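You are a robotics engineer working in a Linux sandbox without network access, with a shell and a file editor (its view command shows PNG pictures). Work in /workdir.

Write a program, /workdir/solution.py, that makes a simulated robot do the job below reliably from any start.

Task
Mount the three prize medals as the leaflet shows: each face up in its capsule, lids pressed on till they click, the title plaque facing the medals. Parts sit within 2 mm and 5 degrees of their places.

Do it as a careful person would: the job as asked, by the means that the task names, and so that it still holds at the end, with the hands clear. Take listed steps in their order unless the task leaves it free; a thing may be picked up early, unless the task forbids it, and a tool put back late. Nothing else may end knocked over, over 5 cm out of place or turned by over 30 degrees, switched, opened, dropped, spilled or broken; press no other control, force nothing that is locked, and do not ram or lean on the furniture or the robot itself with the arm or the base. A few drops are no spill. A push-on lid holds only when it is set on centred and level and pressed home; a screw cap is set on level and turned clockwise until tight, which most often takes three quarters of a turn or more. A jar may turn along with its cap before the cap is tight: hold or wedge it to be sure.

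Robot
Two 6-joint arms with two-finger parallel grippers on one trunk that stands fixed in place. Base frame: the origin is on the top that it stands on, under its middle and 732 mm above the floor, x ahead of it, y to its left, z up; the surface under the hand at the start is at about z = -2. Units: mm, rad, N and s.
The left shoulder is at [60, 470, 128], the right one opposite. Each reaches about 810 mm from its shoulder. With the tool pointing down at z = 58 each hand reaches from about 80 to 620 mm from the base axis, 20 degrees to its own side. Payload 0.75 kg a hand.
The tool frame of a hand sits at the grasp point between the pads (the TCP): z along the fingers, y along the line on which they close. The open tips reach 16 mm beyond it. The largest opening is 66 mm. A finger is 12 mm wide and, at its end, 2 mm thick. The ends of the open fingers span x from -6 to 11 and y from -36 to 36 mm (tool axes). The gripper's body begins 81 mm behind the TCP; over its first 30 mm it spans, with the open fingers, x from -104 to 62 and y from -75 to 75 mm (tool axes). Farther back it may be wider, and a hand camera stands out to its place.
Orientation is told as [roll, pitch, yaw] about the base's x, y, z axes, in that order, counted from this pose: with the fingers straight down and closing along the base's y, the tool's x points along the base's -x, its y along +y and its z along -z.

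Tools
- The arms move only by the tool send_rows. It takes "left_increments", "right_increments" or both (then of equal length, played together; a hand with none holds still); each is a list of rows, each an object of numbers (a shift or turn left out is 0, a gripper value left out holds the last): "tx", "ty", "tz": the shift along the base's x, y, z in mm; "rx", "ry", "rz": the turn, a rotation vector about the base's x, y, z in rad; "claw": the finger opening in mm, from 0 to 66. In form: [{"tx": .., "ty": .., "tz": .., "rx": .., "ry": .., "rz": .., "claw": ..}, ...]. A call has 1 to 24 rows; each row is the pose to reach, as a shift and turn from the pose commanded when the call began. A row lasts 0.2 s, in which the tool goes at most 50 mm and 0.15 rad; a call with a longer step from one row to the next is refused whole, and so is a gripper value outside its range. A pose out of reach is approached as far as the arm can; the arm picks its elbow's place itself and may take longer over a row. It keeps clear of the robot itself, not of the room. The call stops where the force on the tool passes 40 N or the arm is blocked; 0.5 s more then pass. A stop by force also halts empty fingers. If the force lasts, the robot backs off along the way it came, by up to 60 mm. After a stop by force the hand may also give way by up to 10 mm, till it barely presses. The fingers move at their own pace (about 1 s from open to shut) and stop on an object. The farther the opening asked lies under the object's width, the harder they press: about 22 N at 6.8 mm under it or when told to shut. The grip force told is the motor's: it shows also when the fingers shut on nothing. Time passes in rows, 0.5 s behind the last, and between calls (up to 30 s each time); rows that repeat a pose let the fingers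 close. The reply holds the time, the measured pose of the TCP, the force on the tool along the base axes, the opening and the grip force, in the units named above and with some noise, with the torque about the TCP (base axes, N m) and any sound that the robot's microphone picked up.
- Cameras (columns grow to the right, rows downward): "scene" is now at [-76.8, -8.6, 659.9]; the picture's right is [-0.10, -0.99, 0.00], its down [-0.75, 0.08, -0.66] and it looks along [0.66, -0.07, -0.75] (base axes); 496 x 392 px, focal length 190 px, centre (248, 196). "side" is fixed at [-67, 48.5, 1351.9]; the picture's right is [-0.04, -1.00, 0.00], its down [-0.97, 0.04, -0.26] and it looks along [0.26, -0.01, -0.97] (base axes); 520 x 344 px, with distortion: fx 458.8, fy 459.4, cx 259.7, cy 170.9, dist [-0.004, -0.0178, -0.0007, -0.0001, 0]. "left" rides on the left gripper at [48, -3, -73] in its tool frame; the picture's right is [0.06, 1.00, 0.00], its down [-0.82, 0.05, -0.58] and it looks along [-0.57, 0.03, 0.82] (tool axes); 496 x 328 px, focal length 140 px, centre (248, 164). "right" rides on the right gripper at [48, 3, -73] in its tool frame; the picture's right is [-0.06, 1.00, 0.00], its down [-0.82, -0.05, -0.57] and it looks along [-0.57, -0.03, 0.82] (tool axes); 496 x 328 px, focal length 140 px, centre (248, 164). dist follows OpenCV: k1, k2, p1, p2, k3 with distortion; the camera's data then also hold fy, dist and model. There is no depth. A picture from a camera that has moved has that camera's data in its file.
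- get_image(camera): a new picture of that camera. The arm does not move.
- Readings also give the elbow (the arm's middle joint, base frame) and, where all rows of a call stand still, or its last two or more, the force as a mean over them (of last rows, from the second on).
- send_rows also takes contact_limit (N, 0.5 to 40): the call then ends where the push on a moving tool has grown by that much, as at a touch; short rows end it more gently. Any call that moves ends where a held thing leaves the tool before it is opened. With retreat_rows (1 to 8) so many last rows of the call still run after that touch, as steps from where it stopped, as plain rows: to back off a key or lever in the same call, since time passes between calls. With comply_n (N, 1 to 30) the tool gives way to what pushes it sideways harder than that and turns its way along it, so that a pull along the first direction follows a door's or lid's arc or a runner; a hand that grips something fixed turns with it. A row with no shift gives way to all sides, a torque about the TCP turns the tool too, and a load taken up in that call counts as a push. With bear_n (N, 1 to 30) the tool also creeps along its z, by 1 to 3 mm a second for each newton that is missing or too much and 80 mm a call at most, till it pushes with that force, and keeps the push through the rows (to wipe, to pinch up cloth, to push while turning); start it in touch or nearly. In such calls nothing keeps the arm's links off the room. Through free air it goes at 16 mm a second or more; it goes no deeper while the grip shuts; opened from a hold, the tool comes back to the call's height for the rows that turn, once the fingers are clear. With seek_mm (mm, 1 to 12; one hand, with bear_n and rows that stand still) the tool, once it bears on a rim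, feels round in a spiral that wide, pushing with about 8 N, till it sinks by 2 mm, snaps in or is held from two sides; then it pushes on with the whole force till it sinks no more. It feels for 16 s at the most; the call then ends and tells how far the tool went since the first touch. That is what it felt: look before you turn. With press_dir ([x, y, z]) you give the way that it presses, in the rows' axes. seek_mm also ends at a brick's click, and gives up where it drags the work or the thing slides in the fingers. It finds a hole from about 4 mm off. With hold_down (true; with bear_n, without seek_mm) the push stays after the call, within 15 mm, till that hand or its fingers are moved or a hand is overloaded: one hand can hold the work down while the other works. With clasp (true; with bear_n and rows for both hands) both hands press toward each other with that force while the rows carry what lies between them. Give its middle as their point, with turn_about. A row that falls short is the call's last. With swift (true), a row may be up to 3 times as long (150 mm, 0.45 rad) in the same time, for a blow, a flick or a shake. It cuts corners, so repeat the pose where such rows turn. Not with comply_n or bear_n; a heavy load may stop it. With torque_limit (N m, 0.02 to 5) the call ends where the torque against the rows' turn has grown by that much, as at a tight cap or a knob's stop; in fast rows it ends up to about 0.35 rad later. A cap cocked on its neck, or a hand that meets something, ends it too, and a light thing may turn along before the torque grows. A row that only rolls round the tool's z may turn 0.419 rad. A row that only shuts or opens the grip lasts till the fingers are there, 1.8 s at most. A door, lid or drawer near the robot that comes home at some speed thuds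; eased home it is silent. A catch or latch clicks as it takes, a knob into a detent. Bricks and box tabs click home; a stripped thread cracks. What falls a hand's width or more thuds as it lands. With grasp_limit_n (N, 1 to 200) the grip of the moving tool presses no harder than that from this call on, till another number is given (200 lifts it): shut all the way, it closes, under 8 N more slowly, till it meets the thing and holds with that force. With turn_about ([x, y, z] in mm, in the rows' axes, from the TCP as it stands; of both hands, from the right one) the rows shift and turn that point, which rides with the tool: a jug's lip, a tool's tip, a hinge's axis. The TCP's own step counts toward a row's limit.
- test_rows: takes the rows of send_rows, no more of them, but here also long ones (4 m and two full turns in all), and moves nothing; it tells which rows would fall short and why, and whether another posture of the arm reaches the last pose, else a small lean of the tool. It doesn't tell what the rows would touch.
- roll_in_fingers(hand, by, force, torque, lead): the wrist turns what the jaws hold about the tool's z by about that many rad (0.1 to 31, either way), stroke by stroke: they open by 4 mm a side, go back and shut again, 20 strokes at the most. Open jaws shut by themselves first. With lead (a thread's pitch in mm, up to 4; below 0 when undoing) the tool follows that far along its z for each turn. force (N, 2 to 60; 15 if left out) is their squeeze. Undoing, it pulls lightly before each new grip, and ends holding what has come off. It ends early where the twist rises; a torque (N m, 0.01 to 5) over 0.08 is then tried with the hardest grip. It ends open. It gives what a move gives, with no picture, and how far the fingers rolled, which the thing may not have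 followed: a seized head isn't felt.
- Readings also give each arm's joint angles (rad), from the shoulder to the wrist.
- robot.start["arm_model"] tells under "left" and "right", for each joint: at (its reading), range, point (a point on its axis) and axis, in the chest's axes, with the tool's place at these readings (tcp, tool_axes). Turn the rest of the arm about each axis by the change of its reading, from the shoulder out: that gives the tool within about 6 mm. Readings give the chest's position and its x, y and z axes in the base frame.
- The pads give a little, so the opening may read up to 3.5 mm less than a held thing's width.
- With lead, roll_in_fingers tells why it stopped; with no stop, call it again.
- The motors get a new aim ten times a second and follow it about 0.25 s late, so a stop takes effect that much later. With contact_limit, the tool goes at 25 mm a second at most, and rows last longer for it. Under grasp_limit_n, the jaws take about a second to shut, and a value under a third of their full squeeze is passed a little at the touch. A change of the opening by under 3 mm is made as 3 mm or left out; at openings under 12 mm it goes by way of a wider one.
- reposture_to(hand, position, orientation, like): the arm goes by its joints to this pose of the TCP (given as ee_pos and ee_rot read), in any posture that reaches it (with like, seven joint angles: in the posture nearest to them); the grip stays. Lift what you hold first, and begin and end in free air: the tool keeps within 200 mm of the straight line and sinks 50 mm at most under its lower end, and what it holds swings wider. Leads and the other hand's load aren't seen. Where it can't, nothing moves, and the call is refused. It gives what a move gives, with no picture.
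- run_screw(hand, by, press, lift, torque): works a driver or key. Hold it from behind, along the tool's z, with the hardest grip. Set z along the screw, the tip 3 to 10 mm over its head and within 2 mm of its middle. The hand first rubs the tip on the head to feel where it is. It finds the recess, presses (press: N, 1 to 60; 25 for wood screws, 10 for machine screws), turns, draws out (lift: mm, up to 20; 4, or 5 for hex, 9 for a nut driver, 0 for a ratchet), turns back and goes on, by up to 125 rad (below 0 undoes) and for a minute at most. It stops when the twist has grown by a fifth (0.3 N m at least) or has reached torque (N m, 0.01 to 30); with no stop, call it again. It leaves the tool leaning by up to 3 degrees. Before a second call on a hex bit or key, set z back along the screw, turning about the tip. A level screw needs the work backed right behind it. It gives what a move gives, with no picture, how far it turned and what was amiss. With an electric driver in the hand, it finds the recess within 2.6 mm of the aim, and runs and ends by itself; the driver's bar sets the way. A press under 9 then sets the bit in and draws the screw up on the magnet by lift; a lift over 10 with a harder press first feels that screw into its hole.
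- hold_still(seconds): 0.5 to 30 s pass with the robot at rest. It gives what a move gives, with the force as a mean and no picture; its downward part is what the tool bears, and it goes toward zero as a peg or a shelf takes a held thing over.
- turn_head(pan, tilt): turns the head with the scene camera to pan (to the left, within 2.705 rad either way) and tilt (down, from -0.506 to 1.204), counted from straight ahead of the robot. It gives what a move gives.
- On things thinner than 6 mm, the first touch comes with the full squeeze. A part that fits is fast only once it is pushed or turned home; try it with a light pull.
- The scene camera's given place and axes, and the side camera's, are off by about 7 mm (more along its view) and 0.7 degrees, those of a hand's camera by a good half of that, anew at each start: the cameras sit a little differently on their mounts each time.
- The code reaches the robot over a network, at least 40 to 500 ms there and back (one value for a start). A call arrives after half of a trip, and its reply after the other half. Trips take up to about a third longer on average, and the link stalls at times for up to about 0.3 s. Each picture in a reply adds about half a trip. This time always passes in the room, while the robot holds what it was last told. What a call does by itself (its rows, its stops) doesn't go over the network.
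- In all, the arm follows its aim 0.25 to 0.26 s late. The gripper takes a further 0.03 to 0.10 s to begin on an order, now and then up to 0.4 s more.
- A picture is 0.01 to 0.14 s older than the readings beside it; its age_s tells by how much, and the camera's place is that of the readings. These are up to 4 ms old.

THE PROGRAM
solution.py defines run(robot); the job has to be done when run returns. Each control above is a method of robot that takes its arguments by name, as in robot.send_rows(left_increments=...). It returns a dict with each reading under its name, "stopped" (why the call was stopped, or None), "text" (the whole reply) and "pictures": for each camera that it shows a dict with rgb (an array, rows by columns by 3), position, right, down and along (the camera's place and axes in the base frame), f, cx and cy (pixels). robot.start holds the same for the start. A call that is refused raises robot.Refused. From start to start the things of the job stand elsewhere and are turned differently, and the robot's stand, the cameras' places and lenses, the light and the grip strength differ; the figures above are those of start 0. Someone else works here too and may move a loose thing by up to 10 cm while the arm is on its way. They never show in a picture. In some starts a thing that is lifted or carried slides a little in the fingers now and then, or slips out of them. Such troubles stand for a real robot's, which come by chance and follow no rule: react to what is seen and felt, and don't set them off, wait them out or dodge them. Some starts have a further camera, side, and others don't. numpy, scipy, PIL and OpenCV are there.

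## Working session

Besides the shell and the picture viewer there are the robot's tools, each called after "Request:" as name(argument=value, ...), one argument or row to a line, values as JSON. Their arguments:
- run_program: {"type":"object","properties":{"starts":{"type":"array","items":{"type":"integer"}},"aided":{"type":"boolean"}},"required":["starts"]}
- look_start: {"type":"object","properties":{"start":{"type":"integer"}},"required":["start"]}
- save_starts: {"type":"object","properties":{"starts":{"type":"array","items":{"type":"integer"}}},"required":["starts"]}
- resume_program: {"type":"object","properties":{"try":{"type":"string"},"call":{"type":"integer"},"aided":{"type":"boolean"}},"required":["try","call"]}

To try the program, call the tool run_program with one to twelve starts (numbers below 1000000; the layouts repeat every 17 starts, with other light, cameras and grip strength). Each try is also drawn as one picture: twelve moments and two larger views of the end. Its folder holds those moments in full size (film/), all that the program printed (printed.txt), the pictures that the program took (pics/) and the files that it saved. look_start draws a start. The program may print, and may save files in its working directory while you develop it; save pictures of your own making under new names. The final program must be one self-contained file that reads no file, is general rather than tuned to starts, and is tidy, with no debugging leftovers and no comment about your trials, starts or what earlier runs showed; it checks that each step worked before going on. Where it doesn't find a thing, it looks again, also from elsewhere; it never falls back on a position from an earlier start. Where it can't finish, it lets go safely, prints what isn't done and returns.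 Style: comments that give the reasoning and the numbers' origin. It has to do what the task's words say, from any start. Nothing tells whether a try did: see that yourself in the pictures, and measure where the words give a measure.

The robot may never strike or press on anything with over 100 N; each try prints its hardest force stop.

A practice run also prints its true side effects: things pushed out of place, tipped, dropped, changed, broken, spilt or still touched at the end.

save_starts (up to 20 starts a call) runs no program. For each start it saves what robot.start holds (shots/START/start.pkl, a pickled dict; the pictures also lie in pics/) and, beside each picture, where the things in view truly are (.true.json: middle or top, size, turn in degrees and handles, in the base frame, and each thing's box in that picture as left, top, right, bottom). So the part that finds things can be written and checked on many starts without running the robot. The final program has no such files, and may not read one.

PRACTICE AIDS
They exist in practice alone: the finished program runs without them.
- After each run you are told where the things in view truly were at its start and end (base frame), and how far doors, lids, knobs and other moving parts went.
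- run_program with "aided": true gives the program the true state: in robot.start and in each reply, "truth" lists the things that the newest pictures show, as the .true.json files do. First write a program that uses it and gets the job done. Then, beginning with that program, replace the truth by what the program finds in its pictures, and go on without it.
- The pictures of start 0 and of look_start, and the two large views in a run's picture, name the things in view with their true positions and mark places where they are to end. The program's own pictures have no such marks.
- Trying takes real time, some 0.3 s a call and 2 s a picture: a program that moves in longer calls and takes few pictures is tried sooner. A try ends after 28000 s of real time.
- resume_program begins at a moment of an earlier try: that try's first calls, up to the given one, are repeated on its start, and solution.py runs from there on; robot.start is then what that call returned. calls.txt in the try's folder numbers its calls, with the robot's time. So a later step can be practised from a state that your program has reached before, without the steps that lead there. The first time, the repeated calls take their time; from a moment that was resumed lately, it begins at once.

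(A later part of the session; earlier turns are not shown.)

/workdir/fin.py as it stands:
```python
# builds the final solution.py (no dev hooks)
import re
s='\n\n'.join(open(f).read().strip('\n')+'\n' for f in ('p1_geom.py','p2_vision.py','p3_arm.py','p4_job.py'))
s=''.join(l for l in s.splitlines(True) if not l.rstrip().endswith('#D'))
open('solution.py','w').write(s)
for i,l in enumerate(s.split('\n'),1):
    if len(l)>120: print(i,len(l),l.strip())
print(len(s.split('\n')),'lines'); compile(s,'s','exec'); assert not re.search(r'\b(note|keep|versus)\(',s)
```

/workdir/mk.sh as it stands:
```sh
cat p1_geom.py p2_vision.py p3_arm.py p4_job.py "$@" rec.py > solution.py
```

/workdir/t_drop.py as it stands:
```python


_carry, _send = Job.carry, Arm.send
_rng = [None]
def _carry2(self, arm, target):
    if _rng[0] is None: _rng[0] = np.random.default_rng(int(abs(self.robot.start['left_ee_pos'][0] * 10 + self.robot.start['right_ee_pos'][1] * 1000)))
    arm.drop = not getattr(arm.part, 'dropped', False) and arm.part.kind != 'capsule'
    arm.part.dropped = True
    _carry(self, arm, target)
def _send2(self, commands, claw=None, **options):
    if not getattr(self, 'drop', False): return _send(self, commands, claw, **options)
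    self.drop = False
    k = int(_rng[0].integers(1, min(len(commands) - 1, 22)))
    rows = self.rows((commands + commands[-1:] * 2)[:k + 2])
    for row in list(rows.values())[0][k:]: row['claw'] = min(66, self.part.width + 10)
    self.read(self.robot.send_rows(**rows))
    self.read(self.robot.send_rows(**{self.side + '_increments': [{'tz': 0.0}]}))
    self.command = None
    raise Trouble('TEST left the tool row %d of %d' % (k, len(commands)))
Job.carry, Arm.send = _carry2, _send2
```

```bash
cd /workdir && mkdir -p old/v13 && cp p?_*.py old/v13/ && python3 fin.py && cp solution.py old/v13/solution_final.py && wc solution.py && cat res.py && cat f.sh
```

```text
1663 lines
 1662 10916 86114 solution.py
# python3 res.py RUN : end state per start, from the logged truth (aided runs)
import sys,glob,pickle,numpy as np
for f in sorted(glob.glob('runs/%s_*/log.pkl'%sys.argv[1]),key=lambda f:int(f.split('start')[1].split('/')[0])):
    d=pickle.load(open(f,'rb')); T={}; T0={}
    for r in [d['start']]+[c[2] for c in d['calls']]:
        for t in r.get('truth') or []: T[t['name']]=t; T0.setdefault(t['name'],t)
    N=open(f[:-7]+'notes.txt').read().split('\n'); o=[f.split('/')[1][4:],'%dc'%len(d['calls'])]
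    if T:
        y0=T0['title plaque']['yaw']; z0=T0['gold prize medal']['centre'][2]-11.4
        for s,m in (('large','gold'),('small','bronze'),('medium','silver')):
            c,me,l=T[s+' capsule cup'],T[m+' prize medal'],T[s+' capsule lid']
            o.append('%s z%.0f/%.0f/%.0f t%d/%d/%d y%+d |'%(s[0],c['centre'][2]-z0-8.5,me['centre'][2]-z0-2.4,l['centre'][2]-z0-4.5,c['tilt'],me['tilt'],l['tilt'],(me['yaw']-y0+180)%360-180))
        p=T['title plaque']; o.append('P z%.0f t%d y%+d'%(p['centre'][2]-z0-16,p['tilt'],p['yaw']-y0))
    print(*o)
    for l in N:
        if 'TROUBLE' in l or 'HOPELESS' in l or 'Error' in l: print('      ',l.replace("Trouble('",'').replace('the arm stopped: stopped in ','')[:100])
# ./f.sh 020_start5 from to [exclude]
awk -v a=$2 -v b=$3 '$1>=a && $1<=b' runs/$1/notes.txt | grep -vE "free fit|hover|face|!! send|${4:-zzz}" | sed -E "s/\[\(.*//; s/ +/ /g; s/\[ /[/g; s/miss.*//; s/Trouble\('//; s/the arm stopped: stopped in//" | cut -c1-135 | uniq; echo
```

Request:
run_program(
  starts=[227,228,229,230,231,232,233,234,235,236,237,238],
)

```text
start 227: the program ran to its end; ended at 833 s after 462 calls; force stops 0; side effects: none; picture: runs/039_start227/film.png
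truly, at the start (base frame, mm): small capsule cup middle [287.0, 221.0, 17.0], turned 75.0 degrees; bronze prize medal middle [398.0, -2.0, 20.0], turned -95.0 degrees; large capsule cup middle [362.0, 283.0, 17.0], turned 108.0 degrees; gold prize medal middle [389.0, -92.0, 20.0], turned -95.0 degrees; medium capsule cup middle [456.0, 297.0, 17.0], turned 98.0 degrees; silver prize medal middle [407.0, 92.0, 20.0], turned -95.0 degrees; title plaque middle [441.0, 209.0, 25.0], turned -95.0 degrees; small capsule lid middle [414.0, -204.0, 13.0], turned 114.0 degrees; large capsule lid middle [262.0, -341.0, -1.0], turned 96.0 degrees; medium capsule lid middle [216.0, -156.0, 13.0], turned 141.0 degrees; medal stand middle [288.0, 8.0, 22.0], turned -95.0 degrees; medal board middle [333.0, 4.0, 7.0], turned -95.0 degrees; sleeve heat sealer bar middle [639.0, 321.0, 91.0], turned to -0.0 degrees (shut 0.0, open 24.0); library seal press lever middle [352.0, 580.0, 128.0], turned to -0.0 degrees (shut 0.0, open 26.0); medal leaflet middle [592.0, -28.0, 127.0], turned -99.0 degrees; sleeve heat sealer middle [628.0, 322.0, 33.0], turned -95.0 degrees
truly, at the end (base frame, mm): small capsule cup middle [285.0, 85.0, 33.0], turned 33.0 degrees; bronze prize medal middle [285.0, 85.0, 39.0], turned -97.0 degrees; large capsule cup middle [278.0, 9.0, 33.0], turned 84.0 degrees; gold prize medal middle [277.0, 8.0, 39.0], turned -95.0 degrees; medium capsule cup middle [270.0, -69.0, 33.0], turned 56.0 degrees; silver prize medal middle [270.0, -69.0, 39.0], turned -94.0 degrees; title plaque middle [327.0, 5.0, 41.0], turned -95.0 degrees; small capsule lid middle [285.0, 85.0, 40.0], turned 139.0 degrees; large capsule lid middle [278.0, 9.0, 40.0], turned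 131.0 degrees; medium capsule lid middle [270.0, -69.0, 40.0], turned 140.0 degrees; library seal press lever middle [352.0, 580.0, 128.0], turned to -0.0 degrees (shut 0.0, open 26.0); numbering press knob middle [263.0, -567.0, 70.0], turned to -0.0 degrees (shut 0.0, open 18.0); library seal press seal die middle [379.0, 577.0, 54.0], slid to -0.0 (shut 0.0, open 16.0); numbering press middle [267.0, -567.0, 38.0], turned -95.0 degrees; library seal press middle [379.0, 577.0, 45.0], turned -95.0 degrees; postage printer print key middle [548.0, -383.0, 125.0], slid to -0.0 (shut 0.0, open 3.0)
truly, parts that move: sleeve heat sealer bar turns from 0 (shut) to 24 (open) degrees: -0 at the start, -0 to -0 on the way, -0 at the end; library seal press lever turns from 0 (shut) to 26 (open) degrees: -0 at the start, -0 to -0 on the way, -0 at the end; library seal press seal die slides from 0 (shut) to 16 (open) mm: -0 at the start, -0 to -0 on the way, -0 at the end; numbering press knob turns from 0 (shut) to 18 (open) degrees: -0 at the start, -0 to -0 on the way, -0 at the end; postage printer print key slides from 0 (shut) to 3 (open) mm: -0 at the start, -0 to -0 on the way, -0 at the end; hole punch lever turns from 0 (shut) to 20 (open) degrees: -0 at the start, -0 to -0 on the way, -0 at the end; coin counting bank zero key slides from 0 (shut) to 3 (open) mm: -0 at the start, -0 to -0 on the way, -0 at the end; desk right top drawer slides from 0 (shut) to 360 (open) mm: 54.6 at the start, 54.6 to 54.6 on the way, 54.6 at the end
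All three medals and the plaque are mounted.

start 228: the program ran to its end; ended at 801 s after 452 calls; force stops 0; side effects: none; picture: runs/039_start228/film.png
truly, at the start (base frame, mm): small capsule cup middle [250.0, 349.0, 20.0], turned -164.0 degrees; bronze prize medal middle [378.0, 68.0, 23.0], turned -86.0 degrees; large capsule cup middle [182.0, 324.0, 20.0], turned -20.0 degrees; gold prize medal middle [384.0, -22.0, 23.0], turned -86.0 degrees; medium capsule cup middle [174.0, -17.0, 13.0], turned -6.0 degrees; silver prize medal middle [371.0, 163.0, 23.0], turned -86.0 degrees; title plaque middle [385.0, 284.0, 28.0], turned -86.0 degrees; small capsule lid middle [406.0, -151.0, 16.0], turned 166.0 degrees; large capsule lid middle [172.0, -173.0, 2.0], turned 85.0 degrees; medium capsule lid middle [367.0, -236.0, 16.0], turned -64.0 degrees; numbering press knob middle [340.0, -512.0, 73.0], turned to -0.0 degrees (shut 0.0, open 18.0); numbering press middle [343.0, -511.0, 41.0], turned -86.0 degrees; postage printer print key middle [590.0, -283.0, 128.0], slid to -0.0 (shut 0.0, open 3.0); postcard bundle middle [642.0, -505.0, 53.0], turned -105.0 degrees; postcard bundle middle [630.0, -495.0, 31.0], turned -79.0 degrees; postcard bundle middle [636.0, -500.0, 9.0], turned -96.0 degrees
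truly, at the end (base frame, mm): small capsule cup middle [252.0, 135.0, 36.0], turned 175.0 degrees; bronze prize medal middle [253.0, 134.0, 42.0], turned -85.0 degrees; large capsule cup middle [258.0, 59.0, 36.0], turned -30.0 degrees; gold prize medal middle [257.0, 59.0, 42.0], turned -86.0 degrees; medium capsule cup middle [263.0, -19.0, 36.0], turned -34.0 degrees; silver prize medal middle [263.0, -20.0, 42.0], turned -86.0 degrees; title plaque middle [306.0, 64.0, 44.0], turned -86.0 degrees; small capsule lid middle [252.0, 135.0, 43.0], turned -156.0 degrees; large capsule lid middle [258.0, 59.0, 43.0], turned 114.0 degrees; medium capsule lid middle [263.0, -19.0, 43.0], turned -36.0 degrees; numbering press knob middle [340.0, -512.0, 73.0], turned to -0.0 degrees (shut 0.0, open 18.0); library seal press lever middle [235.0, 634.0, 130.0], turned to -0.0 degrees (shut 0.0, open 26.0); numbering press middle [343.0, -511.0, 41.0], turned -86.0 degrees; library seal press seal die middle [262.0, 636.0, 56.0], slid to -0.0 (shut 0.0, open 16.0); library seal press middle [262.0, 636.0, 48.0], turned -86.0 degrees; sleeve heat sealer bar middle [562.0, 427.0, 94.0], turned to -0.0 degrees (shut 0.0, open 24.0)
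truly, parts that move: numbering press knob turns from 0 (shut) to 18 (open) degrees: -0 at the start, -0 to -0 on the way, -0 at the end; postage printer print key slides from 0 (shut) to 3 (open) mm: -0 at the start, -0 to -0 on the way, -0 at the end; library seal press lever turns from 0 (shut) to 26 (open) degrees: -0 at the start, -0 to -0 on the way, -0 at the end; library seal press seal die slides from 0 (shut) to 16 (open) mm: -0 at the start, -0 to -0 on the way, -0 at the end; sleeve heat sealer bar turns from 0 (shut) to 24 (open) degrees: -0 at the start, -0 to -0 on the way, -0 at the end; desk right top drawer slides from 0 (shut) to 360 (open) mm: 0 at the start, 0 to 0 on the way, 0 at the end
All three medals and the plaque are mounted.

start 229: the program ran to its end; ended at 928 s after 459 calls; force stops 0; side effects: none; picture: runs/039_start229/film.png
truly, at the start (base frame, mm): small capsule cup middle [299.0, 266.0, 21.0], turned -138.0 degrees; bronze prize medal middle [396.0, -46.0, 24.0], turned -97.0 degrees; large capsule cup middle [384.0, 256.0, 21.0], turned 108.0 degrees; gold prize medal middle [385.0, -136.0, 24.0], turned -97.0 degrees; medium capsule cup middle [221.0, 254.0, 14.0], turned -160.0 degrees; silver prize medal middle [407.0, 48.0, 24.0], turned -97.0 degrees; title plaque middle [444.0, 164.0, 28.0], turned -97.0 degrees; small capsule lid middle [369.0, -269.0, 17.0], turned 97.0 degrees; large capsule lid middle [206.0, -357.0, 11.0], turned 15.0 degrees; medium capsule lid middle [254.0, -215.0, 17.0], turned -55.0 degrees; medal stand middle [287.0, -34.0, 25.0], turned -97.0 degrees; medal board middle [331.0, -39.0, 10.0], turned -97.0 degrees; medal leaflet middle [591.0, -79.0,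 131.0], turned -92.0 degrees; library seal press lever middle [363.0, 536.0, 131.0], turned to -0.0 degrees (shut 0.0, open 26.0); library seal press seal die middle [390.0, 533.0, 57.0], slid to -0.0 (shut 0.0, open 16.0); sleeve heat sealer bar middle [644.0, 272.0, 95.0], turned to -0.0 degrees (shut 0.0, open 24.0)
truly, at the end (base frame, mm): small capsule cup middle [285.0, 43.0, 37.0], turned -155.0 degrees; bronze prize medal middle [285.0, 43.0, 42.0], turned -97.0 degrees; large capsule cup middle [276.0, -32.0, 37.0], turned 79.0 degrees; gold prize medal middle [275.0, -31.0, 42.0], turned -96.0 degrees; medium capsule cup middle [267.0, -110.0, 37.0], turned 167.0 degrees; silver prize medal middle [266.0, -110.0, 42.0], turned -98.0 degrees; title plaque middle [325.0, -37.0, 44.0], turned -97.0 degrees; small capsule lid middle [285.0, 43.0, 44.0], turned 136.0 degrees; large capsule lid middle [276.0, -32.0, 44.0], turned 71.0 degrees; medium capsule lid middle [267.0, -110.0, 44.0], turned -47.0 degrees; library seal press lever middle [363.0, 536.0, 131.0], turned to -0.0 degrees (shut 0.0, open 26.0); library seal press seal die middle [390.0, 533.0, 57.0], slid to -0.0 (shut 0.0, open 16.0); numbering press knob middle [249.0, -608.0, 73.0], turned to -0.0 degrees (shut 0.0, open 18.0); library seal press middle [390.0, 533.0, 48.0], turned -97.0 degrees; postage printer print key middle [538.0, -431.0, 129.0], slid to -0.0 (shut 0.0, open 3.0); numbering press middle [252.0, -609.0, 41.0], turned -97.0 degrees
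truly, parts that move: library seal press lever turns from 0 (shut) to 26 (open) degrees: -0 at the start, -0 to -0 on the way, -0 at the end; library seal press seal die slides from 0 (shut) to 16 (open) mm: -0 at the start, -0 to -0 on the way, -0 at the end; sleeve heat sealer bar turns from 0 (shut) to 24 (open) degrees: -0 at the start, -0 to -0 on the way, -0 at the end; numbering press knob turns from 0 (shut) to 18 (open) degrees: -0 at the start, -0 to -0 on the way, -0 at the end; postage printer print key slides from 0 (shut) to 3 (open) mm: -0 at the start, -0 to -0 on the way, -0 at the end; hole punch lever turns from 0 (shut) to 20 (open) degrees: -0 at the start, -0 to -0 on the way, -0 at the end; desk right top drawer slides from 0 (shut) to 360 (open) mm: 0 at the start, 0 to 0 on the way, 0 at the end
All three medals and the plaque are mounted.

start 230: the program ran to its end; ended at 1038 s after 593 calls; force stops 0; side effects: none; picture: runs/039_start230/film.png
truly, at the start (base frame, mm): small capsule cup middle [183.0, 197.0, 14.0], turned 136.0 degrees; bronze prize medal middle [348.0, -84.0, 17.0], turned -89.0 degrees; large capsule cup middle [232.0, 111.0, 14.0], turned 7.0 degrees; gold prize medal middle [350.0, -174.0, 17.0], turned -89.0 degrees; medium capsule cup middle [283.0, 196.0, 14.0], turned 112.0 degrees; silver prize medal middle [347.0, 11.0, 17.0], turned -89.0 degrees; title plaque middle [368.0, 132.0, 21.0], turned -89.0 degrees; small capsule lid middle [356.0, -247.0, 10.0], turned 125.0 degrees; large capsule lid middle [210.0, -414.0, 4.0], turned 170.0 degrees; medium capsule lid middle [296.0, -374.0, 10.0], turned -173.0 degrees; postage printer print key middle [540.0, -446.0, 121.0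], slid to -0.0 (shut 0.0, open 3.0); postage printer middle [553.0, -445.0, 54.0], turned -89.0 degrees; numbering press knob middle [278.0, -660.0, 66.0], turned to -0.0 degrees (shut 0.0, open 18.0); sleeve heat sealer bar middle [552.0, 265.0, 88.0], turned to -0.0 degrees (shut 0.0, open 24.0); library seal press lever middle [241.0, 478.0, 124.0], turned to -0.0 degrees (shut 0.0, open 26.0); numbering press middle [281.0, -660.0, 34.0], turned -89.0 degrees
truly, at the end (base frame, mm): small capsule cup middle [226.0, -10.0, 30.0], turned 140.0 degrees; bronze prize medal middle [226.0, -10.0, 35.0], turned -89.0 degrees; large capsule cup middle [227.0, -86.0, 30.0], turned 0.0 degrees; gold prize medal middle [227.0, -86.0, 35.0], turned -87.0 degrees; medium capsule cup middle [229.0, -164.0, 30.0], turned 69.0 degrees; silver prize medal middle [229.0, -165.0, 35.0], turned -87.0 degrees; title plaque middle [277.0, -85.0, 37.0], turned -89.0 degrees; small capsule lid middle [226.0, -10.0, 36.0], turned 146.0 degrees; large capsule lid middle [227.0, -86.0, 36.0], turned -121.0 degrees; medium capsule lid middle [229.0, -164.0, 36.0], turned -123.0 degrees; library seal press lever middle [241.0, 478.0, 124.0], turned to -0.0 degrees (shut 0.0, open 26.0); library seal press seal die middle [267.0, 484.0, 50.0], slid to -0.0 (shut 0.0, open 16.0); library seal press middle [267.0, 484.0, 41.0], turned -77.0 degrees; coin counting bank zero key middle [475.0, 548.0, 71.0], slid to -0.0 (shut 0.0, open 3.0); postage printer print key middle [540.0, -446.0, 121.0], slid to -0.0 (shut 0.0, open 3.0); numbering press knob middle [278.0, -660.0, 66.0], turned to -0.0 degrees (shut 0.0, open 18.0)
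truly, parts that move: postage printer print key slides from 0 (shut) to 3 (open) mm: -0 at the start, -0 to -0 on the way, -0 at the end; numbering press knob turns from 0 (shut) to 18 (open) degrees: -0 at the start, -0 to -0 on the way, -0 at the end; sleeve heat sealer bar turns from 0 (shut) to 24 (open) degrees: -0 at the start, -0 to -0 on the way, -0 at the end; library seal press lever turns from 0 (shut) to 26 (open) degrees: -0 at the start, -0 to -0 on the way, -0 at the end; library seal press seal die slides from 0 (shut) to 16 (open) mm: -0 at the start, -0 to -0 on the way, -0 at the end; coin counting bank zero key slides from 0 (shut) to 3 (open) mm: -0 at the start, -0 to -0 on the way, -0 at the end; desk right top drawer slides from 0 (shut) to 360 (open) mm: 50.6 at the start, 50.6 to 50.6 on the way, 50.6 at the end
All three medals and the plaque are mounted.

start 231: the program ran to its end; ended at 867 s after 437 calls; force stops 0; side effects: none; picture: runs/039_start231/film.png
truly, at the start (base frame, mm): small capsule cup middle [249.0, 387.0, 22.0], turned 82.0 degrees; bronze prize medal middle [372.0, 84.0, 25.0], turned -88.0 degrees; large capsule cup middle [211.0, 243.0, 22.0], turned 112.0 degrees; gold prize medal middle [376.0, -6.0, 25.0], turned -88.0 degrees; medium capsule cup middle [322.0, 411.0, 15.0], turned -175.0 degrees; silver prize medal middle [369.0, 179.0, 25.0], turned -88.0 degrees; title plaque middle [387.0, 300.0, 29.0], turned -88.0 degrees; small capsule lid middle [367.0, -105.0, 18.0], turned -51.0 degrees; large capsule lid middle [242.0, -220.0, 18.0], turned -170.0 degrees; medium capsule lid middle [185.0, -103.0, 16.0], turned 69.0 degrees; numbering press knob middle [315.0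, -493.0, 74.0], turned to -0.0 degrees (shut 0.0, open 18.0); numbering press middle [319.0, -493.0, 42.0], turned -88.0 degrees; sleeve heat sealer bar middle [568.0, 437.0, 96.0], turned to -0.0 degrees (shut 0.0, open 24.0); postcard bundle middle [617.0, -497.0, 54.0], turned -107.0 degrees; postcard bundle middle [606.0, -487.0, 32.0], turned -81.0 degrees; postage printer print key middle [573.0, -273.0, 130.0], slid to -0.0 (shut 0.0, open 3.0)
truly, at the end (base frame, mm): small capsule cup middle [249.0, 156.0, 38.0], turned 47.0 degrees; bronze prize medal middle [248.0, 157.0, 43.0], turned -88.0 degrees; large capsule cup middle [252.0, 80.0, 38.0], turned 107.0 degrees; gold prize medal middle [251.0, 79.0, 43.0], turned -87.0 degrees; medium capsule cup middle [255.0, 2.0, 38.0], turned 85.0 degrees; silver prize medal middle [255.0, 3.0, 43.0], turned -88.0 degrees; title plaque middle [301.0, 81.0, 45.0], turned -88.0 degrees; small capsule lid middle [249.0, 156.0, 45.0], turned -24.0 degrees; large capsule lid middle [252.0, 80.0, 45.0], turned -151.0 degrees; medium capsule lid middle [255.0, 2.0, 45.0], turned 4.0 degrees; numbering press knob middle [315.0, -493.0, 74.0], turned to -0.0 degrees (shut 0.0, open 18.0); numbering press middle [319.0, -493.0, 42.0], turned -88.0 degrees; library seal press lever middle [249.0, 655.0, 132.0], turned to -0.0 degrees (shut 0.0, open 26.0); library seal press seal die middle [276.0, 656.0, 58.0], slid to -0.0 (shut 0.0, open 16.0); sleeve heat sealer bar middle [568.0, 437.0, 96.0], turned to -0.0 degrees (shut 0.0, open 24.0); library seal press middle [276.0, 656.0, 49.0], turned -88.0 degrees
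truly, parts that move: numbering press knob turns from 0 (shut) to 18 (open) degrees: -0 at the start, -0 to -0 on the way, -0 at the end; sleeve heat sealer bar turns from 0 (shut) to 24 (open) degrees: -0 at the start, -0 to -0 on the way, -0 at the end; postage printer print key slides from 0 (shut) to 3 (open) mm: -0 at the start, -0 to -0 on the way, -0 at the end; library seal press lever turns from 0 (shut) to 26 (open) degrees: -0 at the start, -0 to -0 on the way, -0 at the end; library seal press seal die slides from 0 (shut) to 16 (open) mm: -0 at the start, -0 to -0 on the way, -0 at the end; desk right top drawer slides from 0 (shut) to 360 (open) mm: 0 at the start, 0 to 0 on the way, 0 at the end
All three medals and the plaque are mounted.

start 232: the program ran to its end; ended at 623 s after 403 calls; force stops 0; side effects: none; picture: runs/039_start232/film.png
truly, at the start (base frame, mm): small capsule cup middle [223.0, 310.0, 21.0], turned 29.0 degrees; bronze prize medal middle [376.0, -9.0, 24.0], turned -96.0 degrees; large capsule cup middle [269.0, 226.0, 21.0], turned -37.0 degrees; gold prize medal middle [367.0, -98.0, 24.0], turned -96.0 degrees; medium capsule cup middle [381.0, 292.0, 21.0], turned 25.0 degrees; silver prize medal middle [385.0, 86.0, 24.0], turned -96.0 degrees; title plaque middle [420.0, 203.0, 28.0], turned -96.0 degrees; small capsule lid middle [360.0, -231.0, 17.0], turned 71.0 degrees; large capsule lid middle [141.0, -258.0, 11.0], turned -126.0 degrees; medium capsule lid middle [224.0, -167.0, 17.0], turned -96.0 degrees; postage printer print key middle [525.0, -390.0, 128.0], slid to -0.0 (shut 0.0, open 3.0); numbering press knob middle [239.0, -573.0, 73.0], turned to -0.0 degrees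 (shut 0.0, open 18.0); postage printer middle [537.0, -391.0, 61.0], turned -96.0 degrees; postcard bundle middle [539.0, -618.0, 53.0], turned -115.0 degrees; postcard bundle middle [529.0, -607.0, 31.0], turned -89.0 degrees; numbering press middle [243.0, -573.0, 41.0], turned -96.0 degrees
truly, at the end (base frame, mm): small capsule cup middle [263.0, 78.0, 37.0], turned 19.0 degrees; bronze prize medal middle [263.0, 79.0, 42.0], turned -94.0 degrees; large capsule cup middle [256.0, 3.0, 37.0], turned -65.0 degrees; gold prize medal middle [256.0, 2.0, 42.0], turned -96.0 degrees; medium capsule cup middle [248.0, -74.0, 37.0], turned -16.0 degrees; silver prize medal middle [248.0, -74.0, 42.0], turned -98.0 degrees; title plaque middle [305.0, -1.0, 44.0], turned -95.0 degrees; small capsule lid middle [263.0, 78.0, 43.0], turned 102.0 degrees; large capsule lid middle [256.0, 3.0, 43.0], turned -160.0 degrees; medium capsule lid middle [248.0, -74.0, 43.0], turned -92.0 degrees; library seal press lever middle [332.0, 574.0, 131.0], turned to -0.0 degrees (shut 0.0, open 26.0); numbering press knob middle [239.0, -573.0, 73.0], turned to -0.0 degrees (shut 0.0, open 18.0); library seal press seal die middle [359.0, 571.0, 57.0], slid to -0.0 (shut 0.0, open 16.0); postage printer print key middle [525.0, -390.0, 128.0], slid to -0.0 (shut 0.0, open 3.0); numbering press middle [243.0, -573.0, 41.0], turned -96.0 degrees; library seal press middle [359.0, 571.0, 48.0], turned -96.0 degrees
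truly, parts that move: postage printer print key slides from 0 (shut) to 3 (open) mm: -0 at the start, -0 to -0 on the way, -0 at the end; numbering press knob turns from 0 (shut) to 18 (open) degrees: -0 at the start, -0 to -0 on the way, -0 at the end; library seal press lever turns from 0 (shut) to 26 (open) degrees: -0 at the start, -0 to -0 on the way, -0 at the end; library seal press seal die slides from 0 (shut) to 16 (open) mm: -0 at the start, -0 to -0 on the way, -0 at the end; sleeve heat sealer bar turns from 0 (shut) to 24 (open) degrees: -0 at the start, -0 to -0 on the way, -0 at the end; desk right top drawer slides from 0 (shut) to 360 (open) mm: 0 at the start, 0 to 0 on the way, 0 at the end
All three medals and the plaque are mounted.

start 233: the program ran to its end; ended at 774 s after 420 calls; force stops 0; side effects: none; picture: runs/039_start233/film.png
truly, at the start (base frame, mm): small capsule cup middle [180.0, 273.0, 8.0], turned 28.0 degrees; bronze prize medal middle [352.0, -71.0, 25.0], turned -95.0 degrees; large capsule cup middle [315.0, 251.0, 19.0], turned -45.0 degrees; gold prize medal middle [345.0, -160.0, 25.0], turned -95.0 degrees; medium capsule cup middle [327.0, 161.0, 22.0], turned -59.0 degrees; silver prize medal middle [360.0, 24.0, 25.0], turned -95.0 degrees; title plaque middle [393.0, 142.0, 29.0], turned -95.0 degrees; small capsule lid middle [324.0, -307.0, 18.0], turned 79.0 degrees; large capsule lid middle [144.0, -329.0, 18.0], turned -40.0 degrees; medium capsule lid middle [239.0, -227.0, 18.0], turned 80.0 degrees; medal stand middle [243.0, -61.0, 26.0], turned -95.0 degrees; medal board middle [287.0, -65.0, 11.0], turned -95.0 degrees; library seal press lever middle [299.0,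 511.0, 132.0], turned to -0.0 degrees (shut 0.0, open 26.0); medal leaflet middle [563.0, -157.0, 132.0], turned -95.0 degrees; library seal press seal die middle [326.0, 509.0, 58.0], slid to -0.0 (shut 0.0, open 16.0); sleeve heat sealer bar middle [590.0, 256.0, 96.0], turned to -0.0 degrees (shut 0.0, open 24.0)
truly, at the end (base frame, mm): small capsule cup middle [238.0, 15.0, 38.0], turned 16.0 degrees; bronze prize medal middle [238.0, 14.0, 43.0], turned -97.0 degrees; large capsule cup middle [232.0, -61.0, 38.0], turned -165.0 degrees; gold prize medal middle [231.0, -61.0, 43.0], turned -95.0 degrees; medium capsule cup middle [226.0, -138.0, 38.0], turned -138.0 degrees; silver prize medal middle [226.0, -138.0, 43.0], turned -95.0 degrees; title plaque middle [281.0, -64.0, 45.0], turned -95.0 degrees; small capsule lid middle [238.0, 15.0, 44.0], turned 117.0 degrees; large capsule lid middle [232.0, -61.0, 44.0], turned 0.0 degrees; medium capsule lid middle [226.0, -138.0, 44.0], turned 76.0 degrees; library seal press lever middle [299.0, 511.0, 132.0], turned to -0.0 degrees (shut 0.0, open 26.0); library seal press seal die middle [326.0, 509.0, 58.0], slid to -0.0 (shut 0.0, open 16.0); library seal press middle [326.0, 509.0, 49.0], turned -95.0 degrees; postage printer print key middle [507.0, -450.0, 129.0], slid to -0.0 (shut 0.0, open 3.0); numbering press knob middle [224.0, -637.0, 74.0], turned to -0.0 degrees (shut 0.0, open 18.0); postage printer middle [520.0, -451.0, 62.0], turned -95.0 degrees
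truly, parts that move: library seal press lever turns from 0 (shut) to 26 (open) degrees: -0 at the start, -0 to -0 on the way, -0 at the end; library seal press seal die slides from 0 (shut) to 16 (open) mm: -0 at the start, -0 to -0 on the way, -0 at the end; sleeve heat sealer bar turns from 0 (shut) to 24 (open) degrees: -0 at the start, -0 to -0 on the way, -0 at the end; postage printer print key slides from 0 (shut) to 3 (open) mm: -0 at the start, -0 to -0 on the way, -0 at the end; numbering press knob turns from 0 (shut) to 18 (open) degrees: -0 at the start, -0 to -0 on the way, -0 at the end; coin counting bank zero key slides from 0 (shut) to 3 (open) mm: -0 at the start, -0 to -0 on the way, -0 at the end; hole punch lever turns from 0 (shut) to 20 (open) degrees: -0 at the start, -0 to -0 on the way, -0 at the end; desk right top drawer slides from 0 (shut) to 360 (open) mm: 0 at the start, 0 to 0 on the way, 0 at the end
All three medals and the plaque are mounted.

start 234: the program ran to its end; ended at 745 s after 436 calls; force stops 0; side effects: none; picture: runs/039_start234/film.png
truly, at the start (base frame, mm): small capsule cup middle [264.0, 352.0, 20.0], turned 69.0 degrees; bronze prize medal middle [360.0, 43.0, 23.0], turned -93.0 degrees; large capsule cup middle [295.0, 254.0, 20.0], turned 69.0 degrees; gold prize medal middle [356.0, -47.0, 23.0], turned -93.0 degrees; medium capsule cup middle [341.0, 323.0, 20.0], turned 4.0 degrees; silver prize medal middle [365.0, 138.0, 23.0], turned -93.0 degrees; title plaque middle [394.0, 257.0, 27.0], turned -93.0 degrees; small capsule lid middle [291.0, -136.0, 16.0], turned -139.0 degrees; large capsule lid middle [225.0, -246.0, 16.0], turned 147.0 degrees; medium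 capsule lid middle [217.0, -122.0, 16.0], turned -93.0 degrees; medal stand middle [250.0, 49.0, 24.0], turned -93.0 degrees; medal board middle [295.0, 46.0, 9.0], turned -93.0 degrees; library seal press lever middle [288.0, 622.0, 130.0], turned to -0.0 degrees (shut 0.0, open 26.0); medal leaflet middle [572.0, 13.0, 130.0], turned -95.0 degrees; library seal press seal die middle [315.0, 621.0, 56.0], slid to -0.0 (shut 0.0, open 16.0); sleeve heat sealer bar middle [587.0, 377.0, 93.0], turned to -0.0 degrees (shut 0.0, open 24.0)
truly, at the end (base frame, mm): small capsule cup middle [243.0, 125.0, 36.0], turned 37.0 degrees; bronze prize medal middle [243.0, 126.0, 41.0], turned -93.0 degrees; large capsule cup middle [239.0, 49.0, 36.0], turned 46.0 degrees; gold prize medal middle [239.0, 48.0, 41.0], turned -93.0 degrees; medium capsule cup middle [236.0, -29.0, 36.0], turned -38.0 degrees; silver prize medal middle [235.0, -28.0, 41.0], turned -94.0 degrees; title plaque middle [289.0, 48.0, 43.0], turned -93.0 degrees; small capsule lid middle [243.0, 125.0, 42.0], turned -107.0 degrees; large capsule lid middle [239.0, 49.0, 42.0], turned -169.0 degrees; medium capsule lid middle [236.0, -29.0, 42.0], turned -91.0 degrees; numbering press knob middle [251.0, -527.0, 72.0], turned to -0.0 degrees (shut 0.0, open 18.0); library seal press lever middle [288.0, 622.0, 130.0], turned to -0.0 degrees (shut 0.0, open 26.0); numbering press middle [255.0, -527.0, 40.0], turned -93.0 degrees; library seal press seal die middle [315.0, 621.0, 56.0], slid to -0.0 (shut 0.0, open 16.0); postage printer print key middle [528.0, -331.0, 127.0], slid to -0.0 (shut 0.0, open 3.0); library seal press middle [315.0, 621.0, 47.0], turned -93.0 degrees
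truly, parts that move: library seal press lever turns from 0 (shut) to 26 (open) degrees: -0 at the start, -0 to -0 on the way, -0 at the end; library seal press seal die slides from 0 (shut) to 16 (open) mm: -0 at the start, -0 to -0 on the way, -0 at the end; sleeve heat sealer bar turns from 0 (shut) to 24 (open) degrees: -0 at the start, -0 to -0 on the way, -0 at the end; numbering press knob turns from 0 (shut) to 18 (open) degrees: -0 at the start, -0 to -0 on the way, -0 at the end; postage printer print key slides from 0 (shut) to 3 (open) mm: -0 at the start, -0 to -0 on the way, -0 at the end; desk right top drawer slides from 0 (shut) to 360 (open) mm: 0 at the start, 0 to 0 on the way, 0 at the end
All three medals and the plaque are mounted.

start 235: the program ran to its end; ended at 672 s after 412 calls; force stops 0; side effects: none; picture: runs/039_start235/film.png
truly, at the start (base frame, mm): small capsule cup middle [174.0, 216.0, 14.0], turned 161.0 degrees; bronze prize medal middle [347.0, -70.0, 24.0], turned -97.0 degrees; large capsule cup middle [263.0, 111.0, 21.0], turned 1.0 degrees; gold prize medal middle [336.0, -159.0, 24.0], turned -97.0 degrees; medium capsule cup middle [389.0, 230.0, 21.0], turned -109.0 degrees; silver prize medal middle [358.0, 24.0, 24.0], turned -97.0 degrees; title plaque middle [394.0, 141.0, 28.0], turned -97.0 degrees; small capsule lid middle [289.0, -238.0, 17.0], turned 53.0 degrees; large capsule lid middle [139.0, -255.0, 17.0], turned 18.0 degrees; medium capsule lid middle [279.0, -318.0, 17.0], turned -127.0 degrees; medal board middle [282.0, -62.0, 10.0], turned -97.0 degrees; medal stand middle [237.0, -57.0, 25.0], turned -97.0 degrees; medal leaflet middle [556.0, -102.0, 131.0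], turned -94.0 degrees; library seal press lever middle [313.0, 513.0, 131.0], turned to -0.0 degrees (shut 0.0, open 26.0); library seal press seal die middle [339.0, 510.0, 57.0], slid to -0.0 (shut 0.0, open 16.0); sleeve heat sealer bar middle [594.0, 249.0, 94.0], turned to -0.0 degrees (shut 0.0, open 24.0)
truly, at the end (base frame, mm): small capsule cup middle [235.0, 19.0, 37.0], turned -145.0 degrees; bronze prize medal middle [235.0, 19.0, 42.0], turned -97.0 degrees; large capsule cup middle [227.0, -56.0, 37.0], turned -10.0 degrees; gold prize medal middle [226.0, -57.0, 42.0], turned -96.0 degrees; medium capsule cup middle [218.0, -134.0, 37.0], turned -142.0 degrees; silver prize medal middle [218.0, -135.0, 42.0], turned -96.0 degrees; title plaque middle [276.0, -61.0, 44.0], turned -96.0 degrees; small capsule lid middle [235.0, 19.0, 43.0], turned 82.0 degrees; large capsule lid middle [227.0, -56.0, 43.0], turned 16.0 degrees; medium capsule lid middle [218.0, -134.0, 43.0], turned -99.0 degrees; library seal press lever middle [313.0, 513.0, 131.0], turned to -0.0 degrees (shut 0.0, open 26.0); library seal press seal die middle [339.0, 510.0, 57.0], slid to -0.0 (shut 0.0, open 16.0); postage printer print key middle [489.0, -454.0, 128.0], slid to -0.0 (shut 0.0, open 3.0); library seal press middle [339.0, 510.0, 48.0], turned -97.0 degrees; numbering press knob middle [201.0, -632.0, 73.0], turned to -0.0 degrees (shut 0.0, open 18.0); postage printer middle [502.0, -455.0, 61.0], turned -97.0 degrees
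truly, parts that move: library seal press lever turns from 0 (shut) to 26 (open) degrees: -0 at the start, -0 to -0 on the way, -0 at the end; library seal press seal die slides from 0 (shut) to 16 (open) mm: -0 at the start, -0 to -0 on the way, -0 at the end; sleeve heat sealer bar turns from 0 (shut) to 24 (open) degrees: -0 at the start, -0 to -0 on the way, -0 at the end; postage printer print key slides from 0 (shut) to 3 (open) mm: -0 at the start, -0 to -0 on the way, -0 at the end; numbering press knob turns from 0 (shut) to 18 (open) degrees: -0 at the start, -0 to -0 on the way, -0 at the end; hole punch lever turns from 0 (shut) to 20 (open) degrees: -0 at the start, -0 to -0 on the way, -0 at the end; desk right top drawer slides from 0 (shut) to 360 (open) mm: 0 at the start, 0 to 0 on the way, 0 at the end
All three medals and the plaque are mounted.

start 236: the program ran to its end; ended at 780 s after 499 calls; force stops 0; side effects: none; picture: runs/039_start236/film.png
truly, at the start (base frame, mm): small capsule cup middle [399.0, 243.0, 18.0], turned -88.0 degrees; bronze prize medal middle [351.0, -71.0, 25.0], turned -96.0 degrees; large capsule cup middle [280.0, 95.0, 22.0], turned 82.0 degrees; gold prize medal middle [341.0, -161.0, 25.0], turned -96.0 degrees; medium capsule cup middle [322.0, 176.0, 22.0], turned 71.0 degrees; silver prize medal middle [361.0, 23.0, 25.0], turned -96.0 degrees; title plaque middle [398.0, 140.0, 30.0], turned -96.0 degrees; small capsule lid middle [326.0, -251.0, 18.0], turned -71.0 degrees; large capsule lid middle [148.0, -344.0, 18.0], turned 175.0 degrees; medium capsule lid middle [324.0, -365.0, 18.0], turned 56.0 degrees; medal stand middle [242.0, -59.0, 27.0], turned -96.0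 degrees; medal board middle [286.0, -64.0, 12.0], turned -96.0 degrees; medal leaflet middle [528.0, -125.0, 132.0], turned -95.0 degrees; sleeve heat sealer bar middle [597.0, 248.0, 96.0], turned to -0.0 degrees (shut 0.0, open 24.0); sleeve heat sealer middle [586.0, 250.0, 38.0], turned -96.0 degrees; library seal press lever middle [314.0, 512.0, 132.0], turned to -0.0 degrees (shut 0.0, open 26.0)
truly, at the end (base frame, mm): small capsule cup middle [239.0, 18.0, 38.0], turned 151.0 degrees; bronze prize medal middle [240.0, 17.0, 44.0], turned -96.0 degrees; large capsule cup middle [231.0, -58.0, 38.0], turned 77.0 degrees; gold prize medal middle [231.0, -58.0, 44.0], turned -97.0 degrees; medium capsule cup middle [222.0, -136.0, 38.0], turned 15.0 degrees; silver prize medal middle [222.0, -137.0, 44.0], turned -97.0 degrees; title plaque middle [280.0, -63.0, 46.0], turned -96.0 degrees; small capsule lid middle [239.0, 18.0, 45.0], turned -41.0 degrees; large capsule lid middle [231.0, -58.0, 45.0], turned -168.0 degrees; medium capsule lid middle [222.0, -136.0, 45.0], turned 78.0 degrees; library seal press lever middle [314.0, 512.0, 132.0], turned to -0.0 degrees (shut 0.0, open 26.0); library seal press seal die middle [341.0, 509.0, 58.0], slid to -0.0 (shut 0.0, open 16.0); postage printer print key middle [495.0, -455.0, 130.0], slid to -0.0 (shut 0.0, open 3.0); library seal press middle [341.0, 509.0, 50.0], turned -96.0 degrees; numbering press knob middle [207.0, -634.0, 75.0], turned to -0.0 degrees (shut 0.0, open 18.0); postage printer middle [508.0, -456.0, 62.0], turned -96.0 degrees
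truly, parts that move: sleeve heat sealer bar turns from 0 (shut) to 24 (open) degrees: -0 at the start, -0 to -0 on the way, -0 at the end; library seal press lever turns from 0 (shut) to 26 (open) degrees: -0 at the start, -0 to -0 on the way, -0 at the end; library seal press seal die slides from 0 (shut) to 16 (open) mm: -0 at the start, -0 to -0 on the way, -0 at the end; postage printer print key slides from 0 (shut) to 3 (open) mm: -0 at the start, -0 to -0 on the way, -0 at the end; numbering press knob turns from 0 (shut) to 18 (open) degrees: -0 at the start, -0 to -0 on the way, -0 at the end; hole punch lever turns from 0 (shut) to 20 (open) degrees: -0 at the start, -0 to -0 on the way, -0 at the end; desk right top drawer slides from 0 (shut) to 360 (open) mm: 30.3 at the start, 30.3 to 30.3 on the way, 30.3 at the end
All three medals and the plaque are mounted.

start 237: the program ran to its end; ended at 679 s after 428 calls; force stops 0; side effects: none; picture: runs/039_start237/film.png
truly, at the start (base frame, mm): small capsule cup middle [146.0, 311.0, 14.0], turned -157.0 degrees; bronze prize medal middle [374.0, 68.0, 21.0], turned -83.0 degrees; large capsule cup middle [245.0, 244.0, 18.0], turned 100.0 degrees; gold prize medal middle [385.0, -21.0, 21.0], turned -83.0 degrees; medium capsule cup middle [295.0, 364.0, 18.0], turned -118.0 degrees; silver prize medal middle [363.0, 162.0, 21.0], turned -83.0 degrees; title plaque middle [372.0, 284.0, 26.0], turned -83.0 degrees; small capsule lid middle [390.0, -177.0, 14.0], turned 45.0 degrees; large capsule lid middle [243.0, -228.0, 14.0], turned 119.0 degrees; medium capsule lid middle [310.0, -124.0, 14.0], turned 99.0 degrees; numbering press knob middle [363.0, -512.0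, 71.0], turned to -0.0 degrees (shut 0.0, open 18.0); numbering press middle [367.0, -512.0, 39.0], turned -83.0 degrees; library seal press lever middle [206.0, 627.0, 128.0], turned to -0.0 degrees (shut 0.0, open 26.0); postage printer print key middle [603.0, -272.0, 126.0], slid to -0.0 (shut 0.0, open 3.0); postcard bundle middle [665.0, -491.0, 51.0], turned -102.0 degrees; postcard bundle middle [653.0, -483.0, 29.0], turned -76.0 degrees
truly, at the end (base frame, mm): small capsule cup middle [246.0, 130.0, 34.0], turned 168.0 degrees; bronze prize medal middle [245.0, 131.0, 40.0], turned -83.0 degrees; large capsule cup middle [255.0, 54.0, 34.0], turned 65.0 degrees; gold prize medal middle [254.0, 53.0, 40.0], turned -82.0 degrees; medium capsule cup middle [264.0, -23.0, 34.0], turned -166.0 degrees; silver prize medal middle [264.0, -23.0, 40.0], turned -84.0 degrees; title plaque middle [304.0, 59.0, 42.0], turned -83.0 degrees; small capsule lid middle [246.0, 130.0, 41.0], turned 105.0 degrees; large capsule lid middle [255.0, 54.0, 41.0], turned 135.0 degrees; medium capsule lid middle [264.0, -23.0, 41.0], turned 104.0 degrees; numbering press knob middle [363.0, -512.0, 71.0], turned to -0.0 degrees (shut 0.0, open 18.0); library seal press lever middle [206.0, 627.0, 128.0], turned to -0.0 degrees (shut 0.0, open 26.0); numbering press middle [367.0, -512.0, 39.0], turned -83.0 degrees; library seal press seal die middle [232.0, 630.0, 55.0], slid to -0.0 (shut 0.0, open 16.0); sleeve heat sealer bar middle [541.0, 436.0, 92.0], turned to -0.0 degrees (shut 0.0, open 24.0); library seal press middle [232.0, 630.0, 46.0], turned -83.0 degrees
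truly, parts that move: numbering press knob turns from 0 (shut) to 18 (open) degrees: -0 at the start, -0 to -0 on the way, -0 at the end; library seal press lever turns from 0 (shut) to 26 (open) degrees: -0 at the start, -0 to -0 on the way, -0 at the end; postage printer print key slides from 0 (shut) to 3 (open) mm: -0 at the start, -0 to -0 on the way, -0 at the end; library seal press seal die slides from 0 (shut) to 16 (open) mm: -0 at the start, -0 to -0 on the way, -0 at the end; sleeve heat sealer bar turns from 0 (shut) to 24 (open) degrees: -0 at the start, -0 to -0 on the way, -0 at the end; desk right top drawer slides from 0 (shut) to 360 (open) mm: 0 at the start, 0 to 0 on the way, 0 at the end
All three medals and the plaque are mounted.

start 238: the program ran to its end; ended at 803 s after 469 calls; force stops 0; side effects: none; picture: runs/039_start238/film.png
truly, at the start (base frame, mm): small capsule cup middle [248.0, 296.0, 20.0], turned -15.0 degrees; bronze prize medal middle [383.0, 2.0, 23.0], turned -96.0 degrees; large capsule cup middle [267.0, 190.0, 20.0], turned -96.0 degrees; gold prize medal middle [374.0, -87.0, 23.0], turned -96.0 degrees; medium capsule cup middle [316.0, 295.0, 20.0], turned -161.0 degrees; silver prize medal middle [393.0, 97.0, 23.0], turned -96.0 degrees; title plaque middle [428.0, 214.0, 28.0], turned -96.0 degrees; small capsule lid middle [381.0, -193.0, 16.0], turned 84.0 degrees; large capsule lid middle [161.0, -301.0, 10.0], turned -45.0 degrees; medium capsule lid middle [169.0, -154.0, 13.0], turned -169.0 degrees; postage printer print key middle [531.0, -380.0, 128.0], slid to -0.0 (shut 0.0, open 3.0); library seal press lever middle [342.0, 585.0, 130.0], turned to -0.0 degrees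 (shut 0.0, open 26.0); numbering press knob middle [244.0, -562.0, 73.0], turned to -0.0 degrees (shut 0.0, open 18.0); postage printer middle [543.0, -381.0, 60.0], turned -96.0 degrees; postcard bundle middle [543.0, -608.0, 53.0], turned -115.0 degrees; postcard bundle middle [533.0, -597.0, 31.0], turned -89.0 degrees
truly, at the end (base frame, mm): small capsule cup middle [271.0, 91.0, 36.0], turned -28.0 degrees; bronze prize medal middle [270.0, 91.0, 42.0], turned -96.0 degrees; large capsule cup middle [264.0, 15.0, 36.0], turned -102.0 degrees; gold prize medal middle [263.0, 14.0, 42.0], turned -96.0 degrees; medium capsule cup middle [256.0, -62.0, 36.0], turned 172.0 degrees; silver prize medal middle [256.0, -61.0, 42.0], turned -96.0 degrees; title plaque middle [312.0, 10.0, 44.0], turned -96.0 degrees; small capsule lid middle [271.0, 91.0, 43.0], turned 112.0 degrees; large capsule lid middle [264.0, 15.0, 43.0], turned -38.0 degrees; medium capsule lid middle [256.0, -62.0, 43.0], turned 145.0 degrees; library seal press lever middle [342.0, 585.0, 130.0], turned to -0.0 degrees (shut 0.0, open 26.0); numbering press knob middle [244.0, -562.0, 73.0], turned to -0.0 degrees (shut 0.0, open 18.0); library seal press seal die middle [369.0, 582.0, 56.0], slid to -0.0 (shut 0.0, open 16.0); numbering press middle [248.0, -562.0, 41.0], turned -96.0 degrees; postage printer print key middle [531.0, -380.0, 128.0], slid to -0.0 (shut 0.0, open 3.0); library seal press middle [369.0, 582.0, 48.0], turned -96.0 degrees
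truly, parts that move: postage printer print key slides from 0 (shut) to 3 (open) mm: -0 at the start, -0 to -0 on the way, -0 at the end; library seal press lever turns from 0 (shut) to 26 (open) degrees: -0 at the start, -0 to -0 on the way, -0 at the end; numbering press knob turns from 0 (shut) to 18 (open) degrees: -0 at the start, -0 to -0 on the way, -0 at the end; library seal press seal die slides from 0 (shut) to 16 (open) mm: -0 at the start, -0 to -0 on the way, -0 at the end; sleeve heat sealer bar turns from 0 (shut) to 24 (open) degrees: -0 at the start, -0 to -0 on the way, -0 at the end; coin counting bank zero key slides from 0 (shut) to 3 (open) mm: -0 at the start, -0 to -0 on the way, -0 at the end; desk right top drawer slides from 0 (shut) to 360 (open) mm: 0 at the start, 0 to 0 on the way, 0 at the end
All three medals and the plaque are mounted.
```

View /workdir/runs/039_start230/film.png

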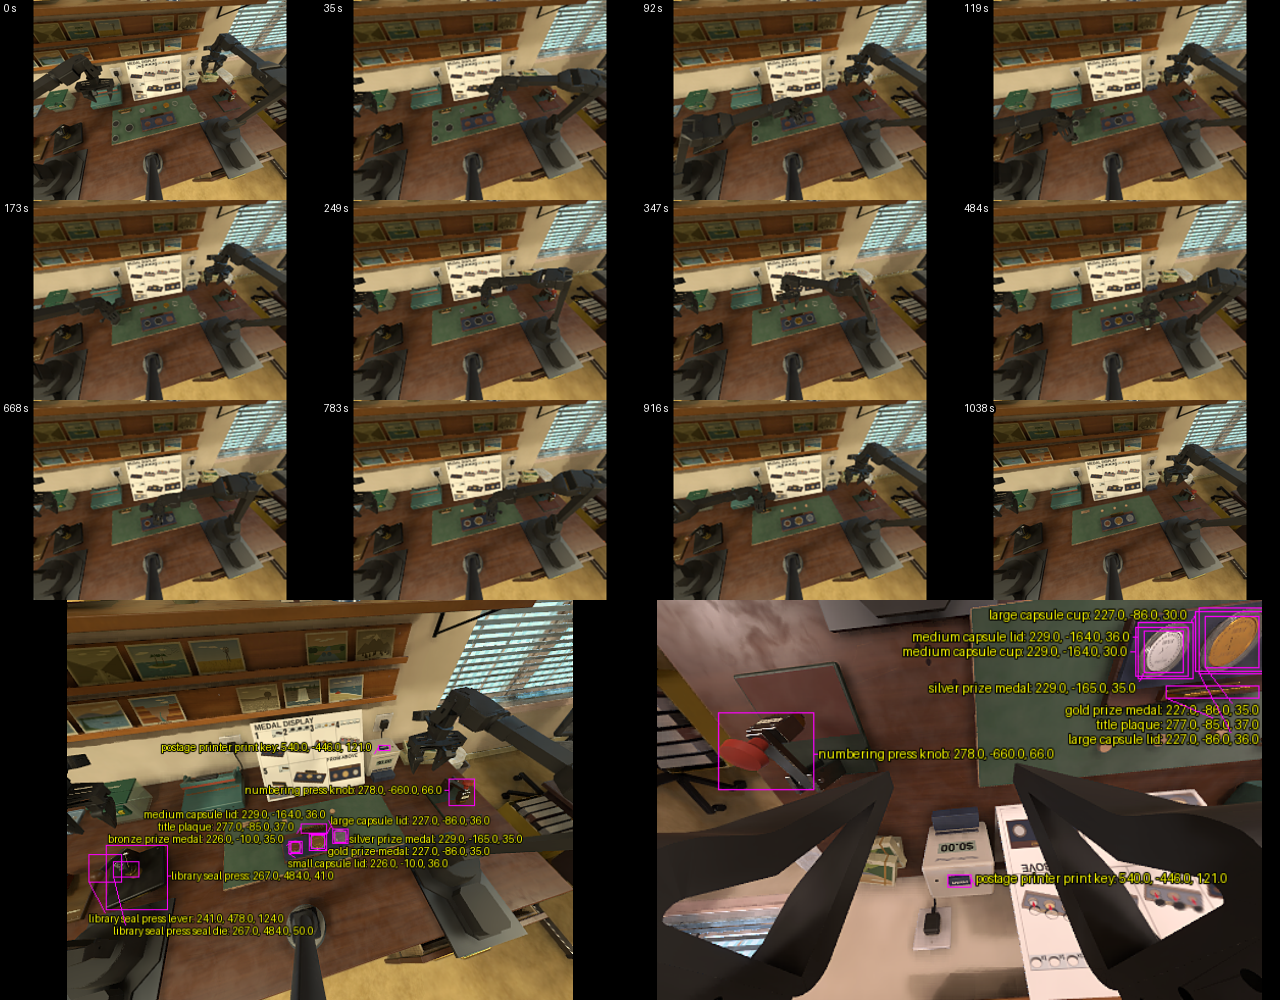

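```bash
cd /workdir; for s in 227 228 229 230 231 232 233 234 235 236 237 238; do echo -n "$s: "; grep -ciE "left the|slid|thud" runs/039_start$s/calls.txt; done; head -5 runs/039_start230/calls.txt; grep -iE "left the|slip|thud|stopped" runs/039_start2*/calls.txt | cut -c1-200 | head -20; ./mk.sh t_drop.py
```

```text
227: 0
228: 0
229: 0
230: 0
231: 0
232: 0
233: 0
234: 0
235: 0
236: 0
237: 0
238: 0
1 1.7 s reposture_to
2 3.1 s reposture_to
3 3.4 s get_image
4 9.1 s send_rows
5 9.4 s get_image
```

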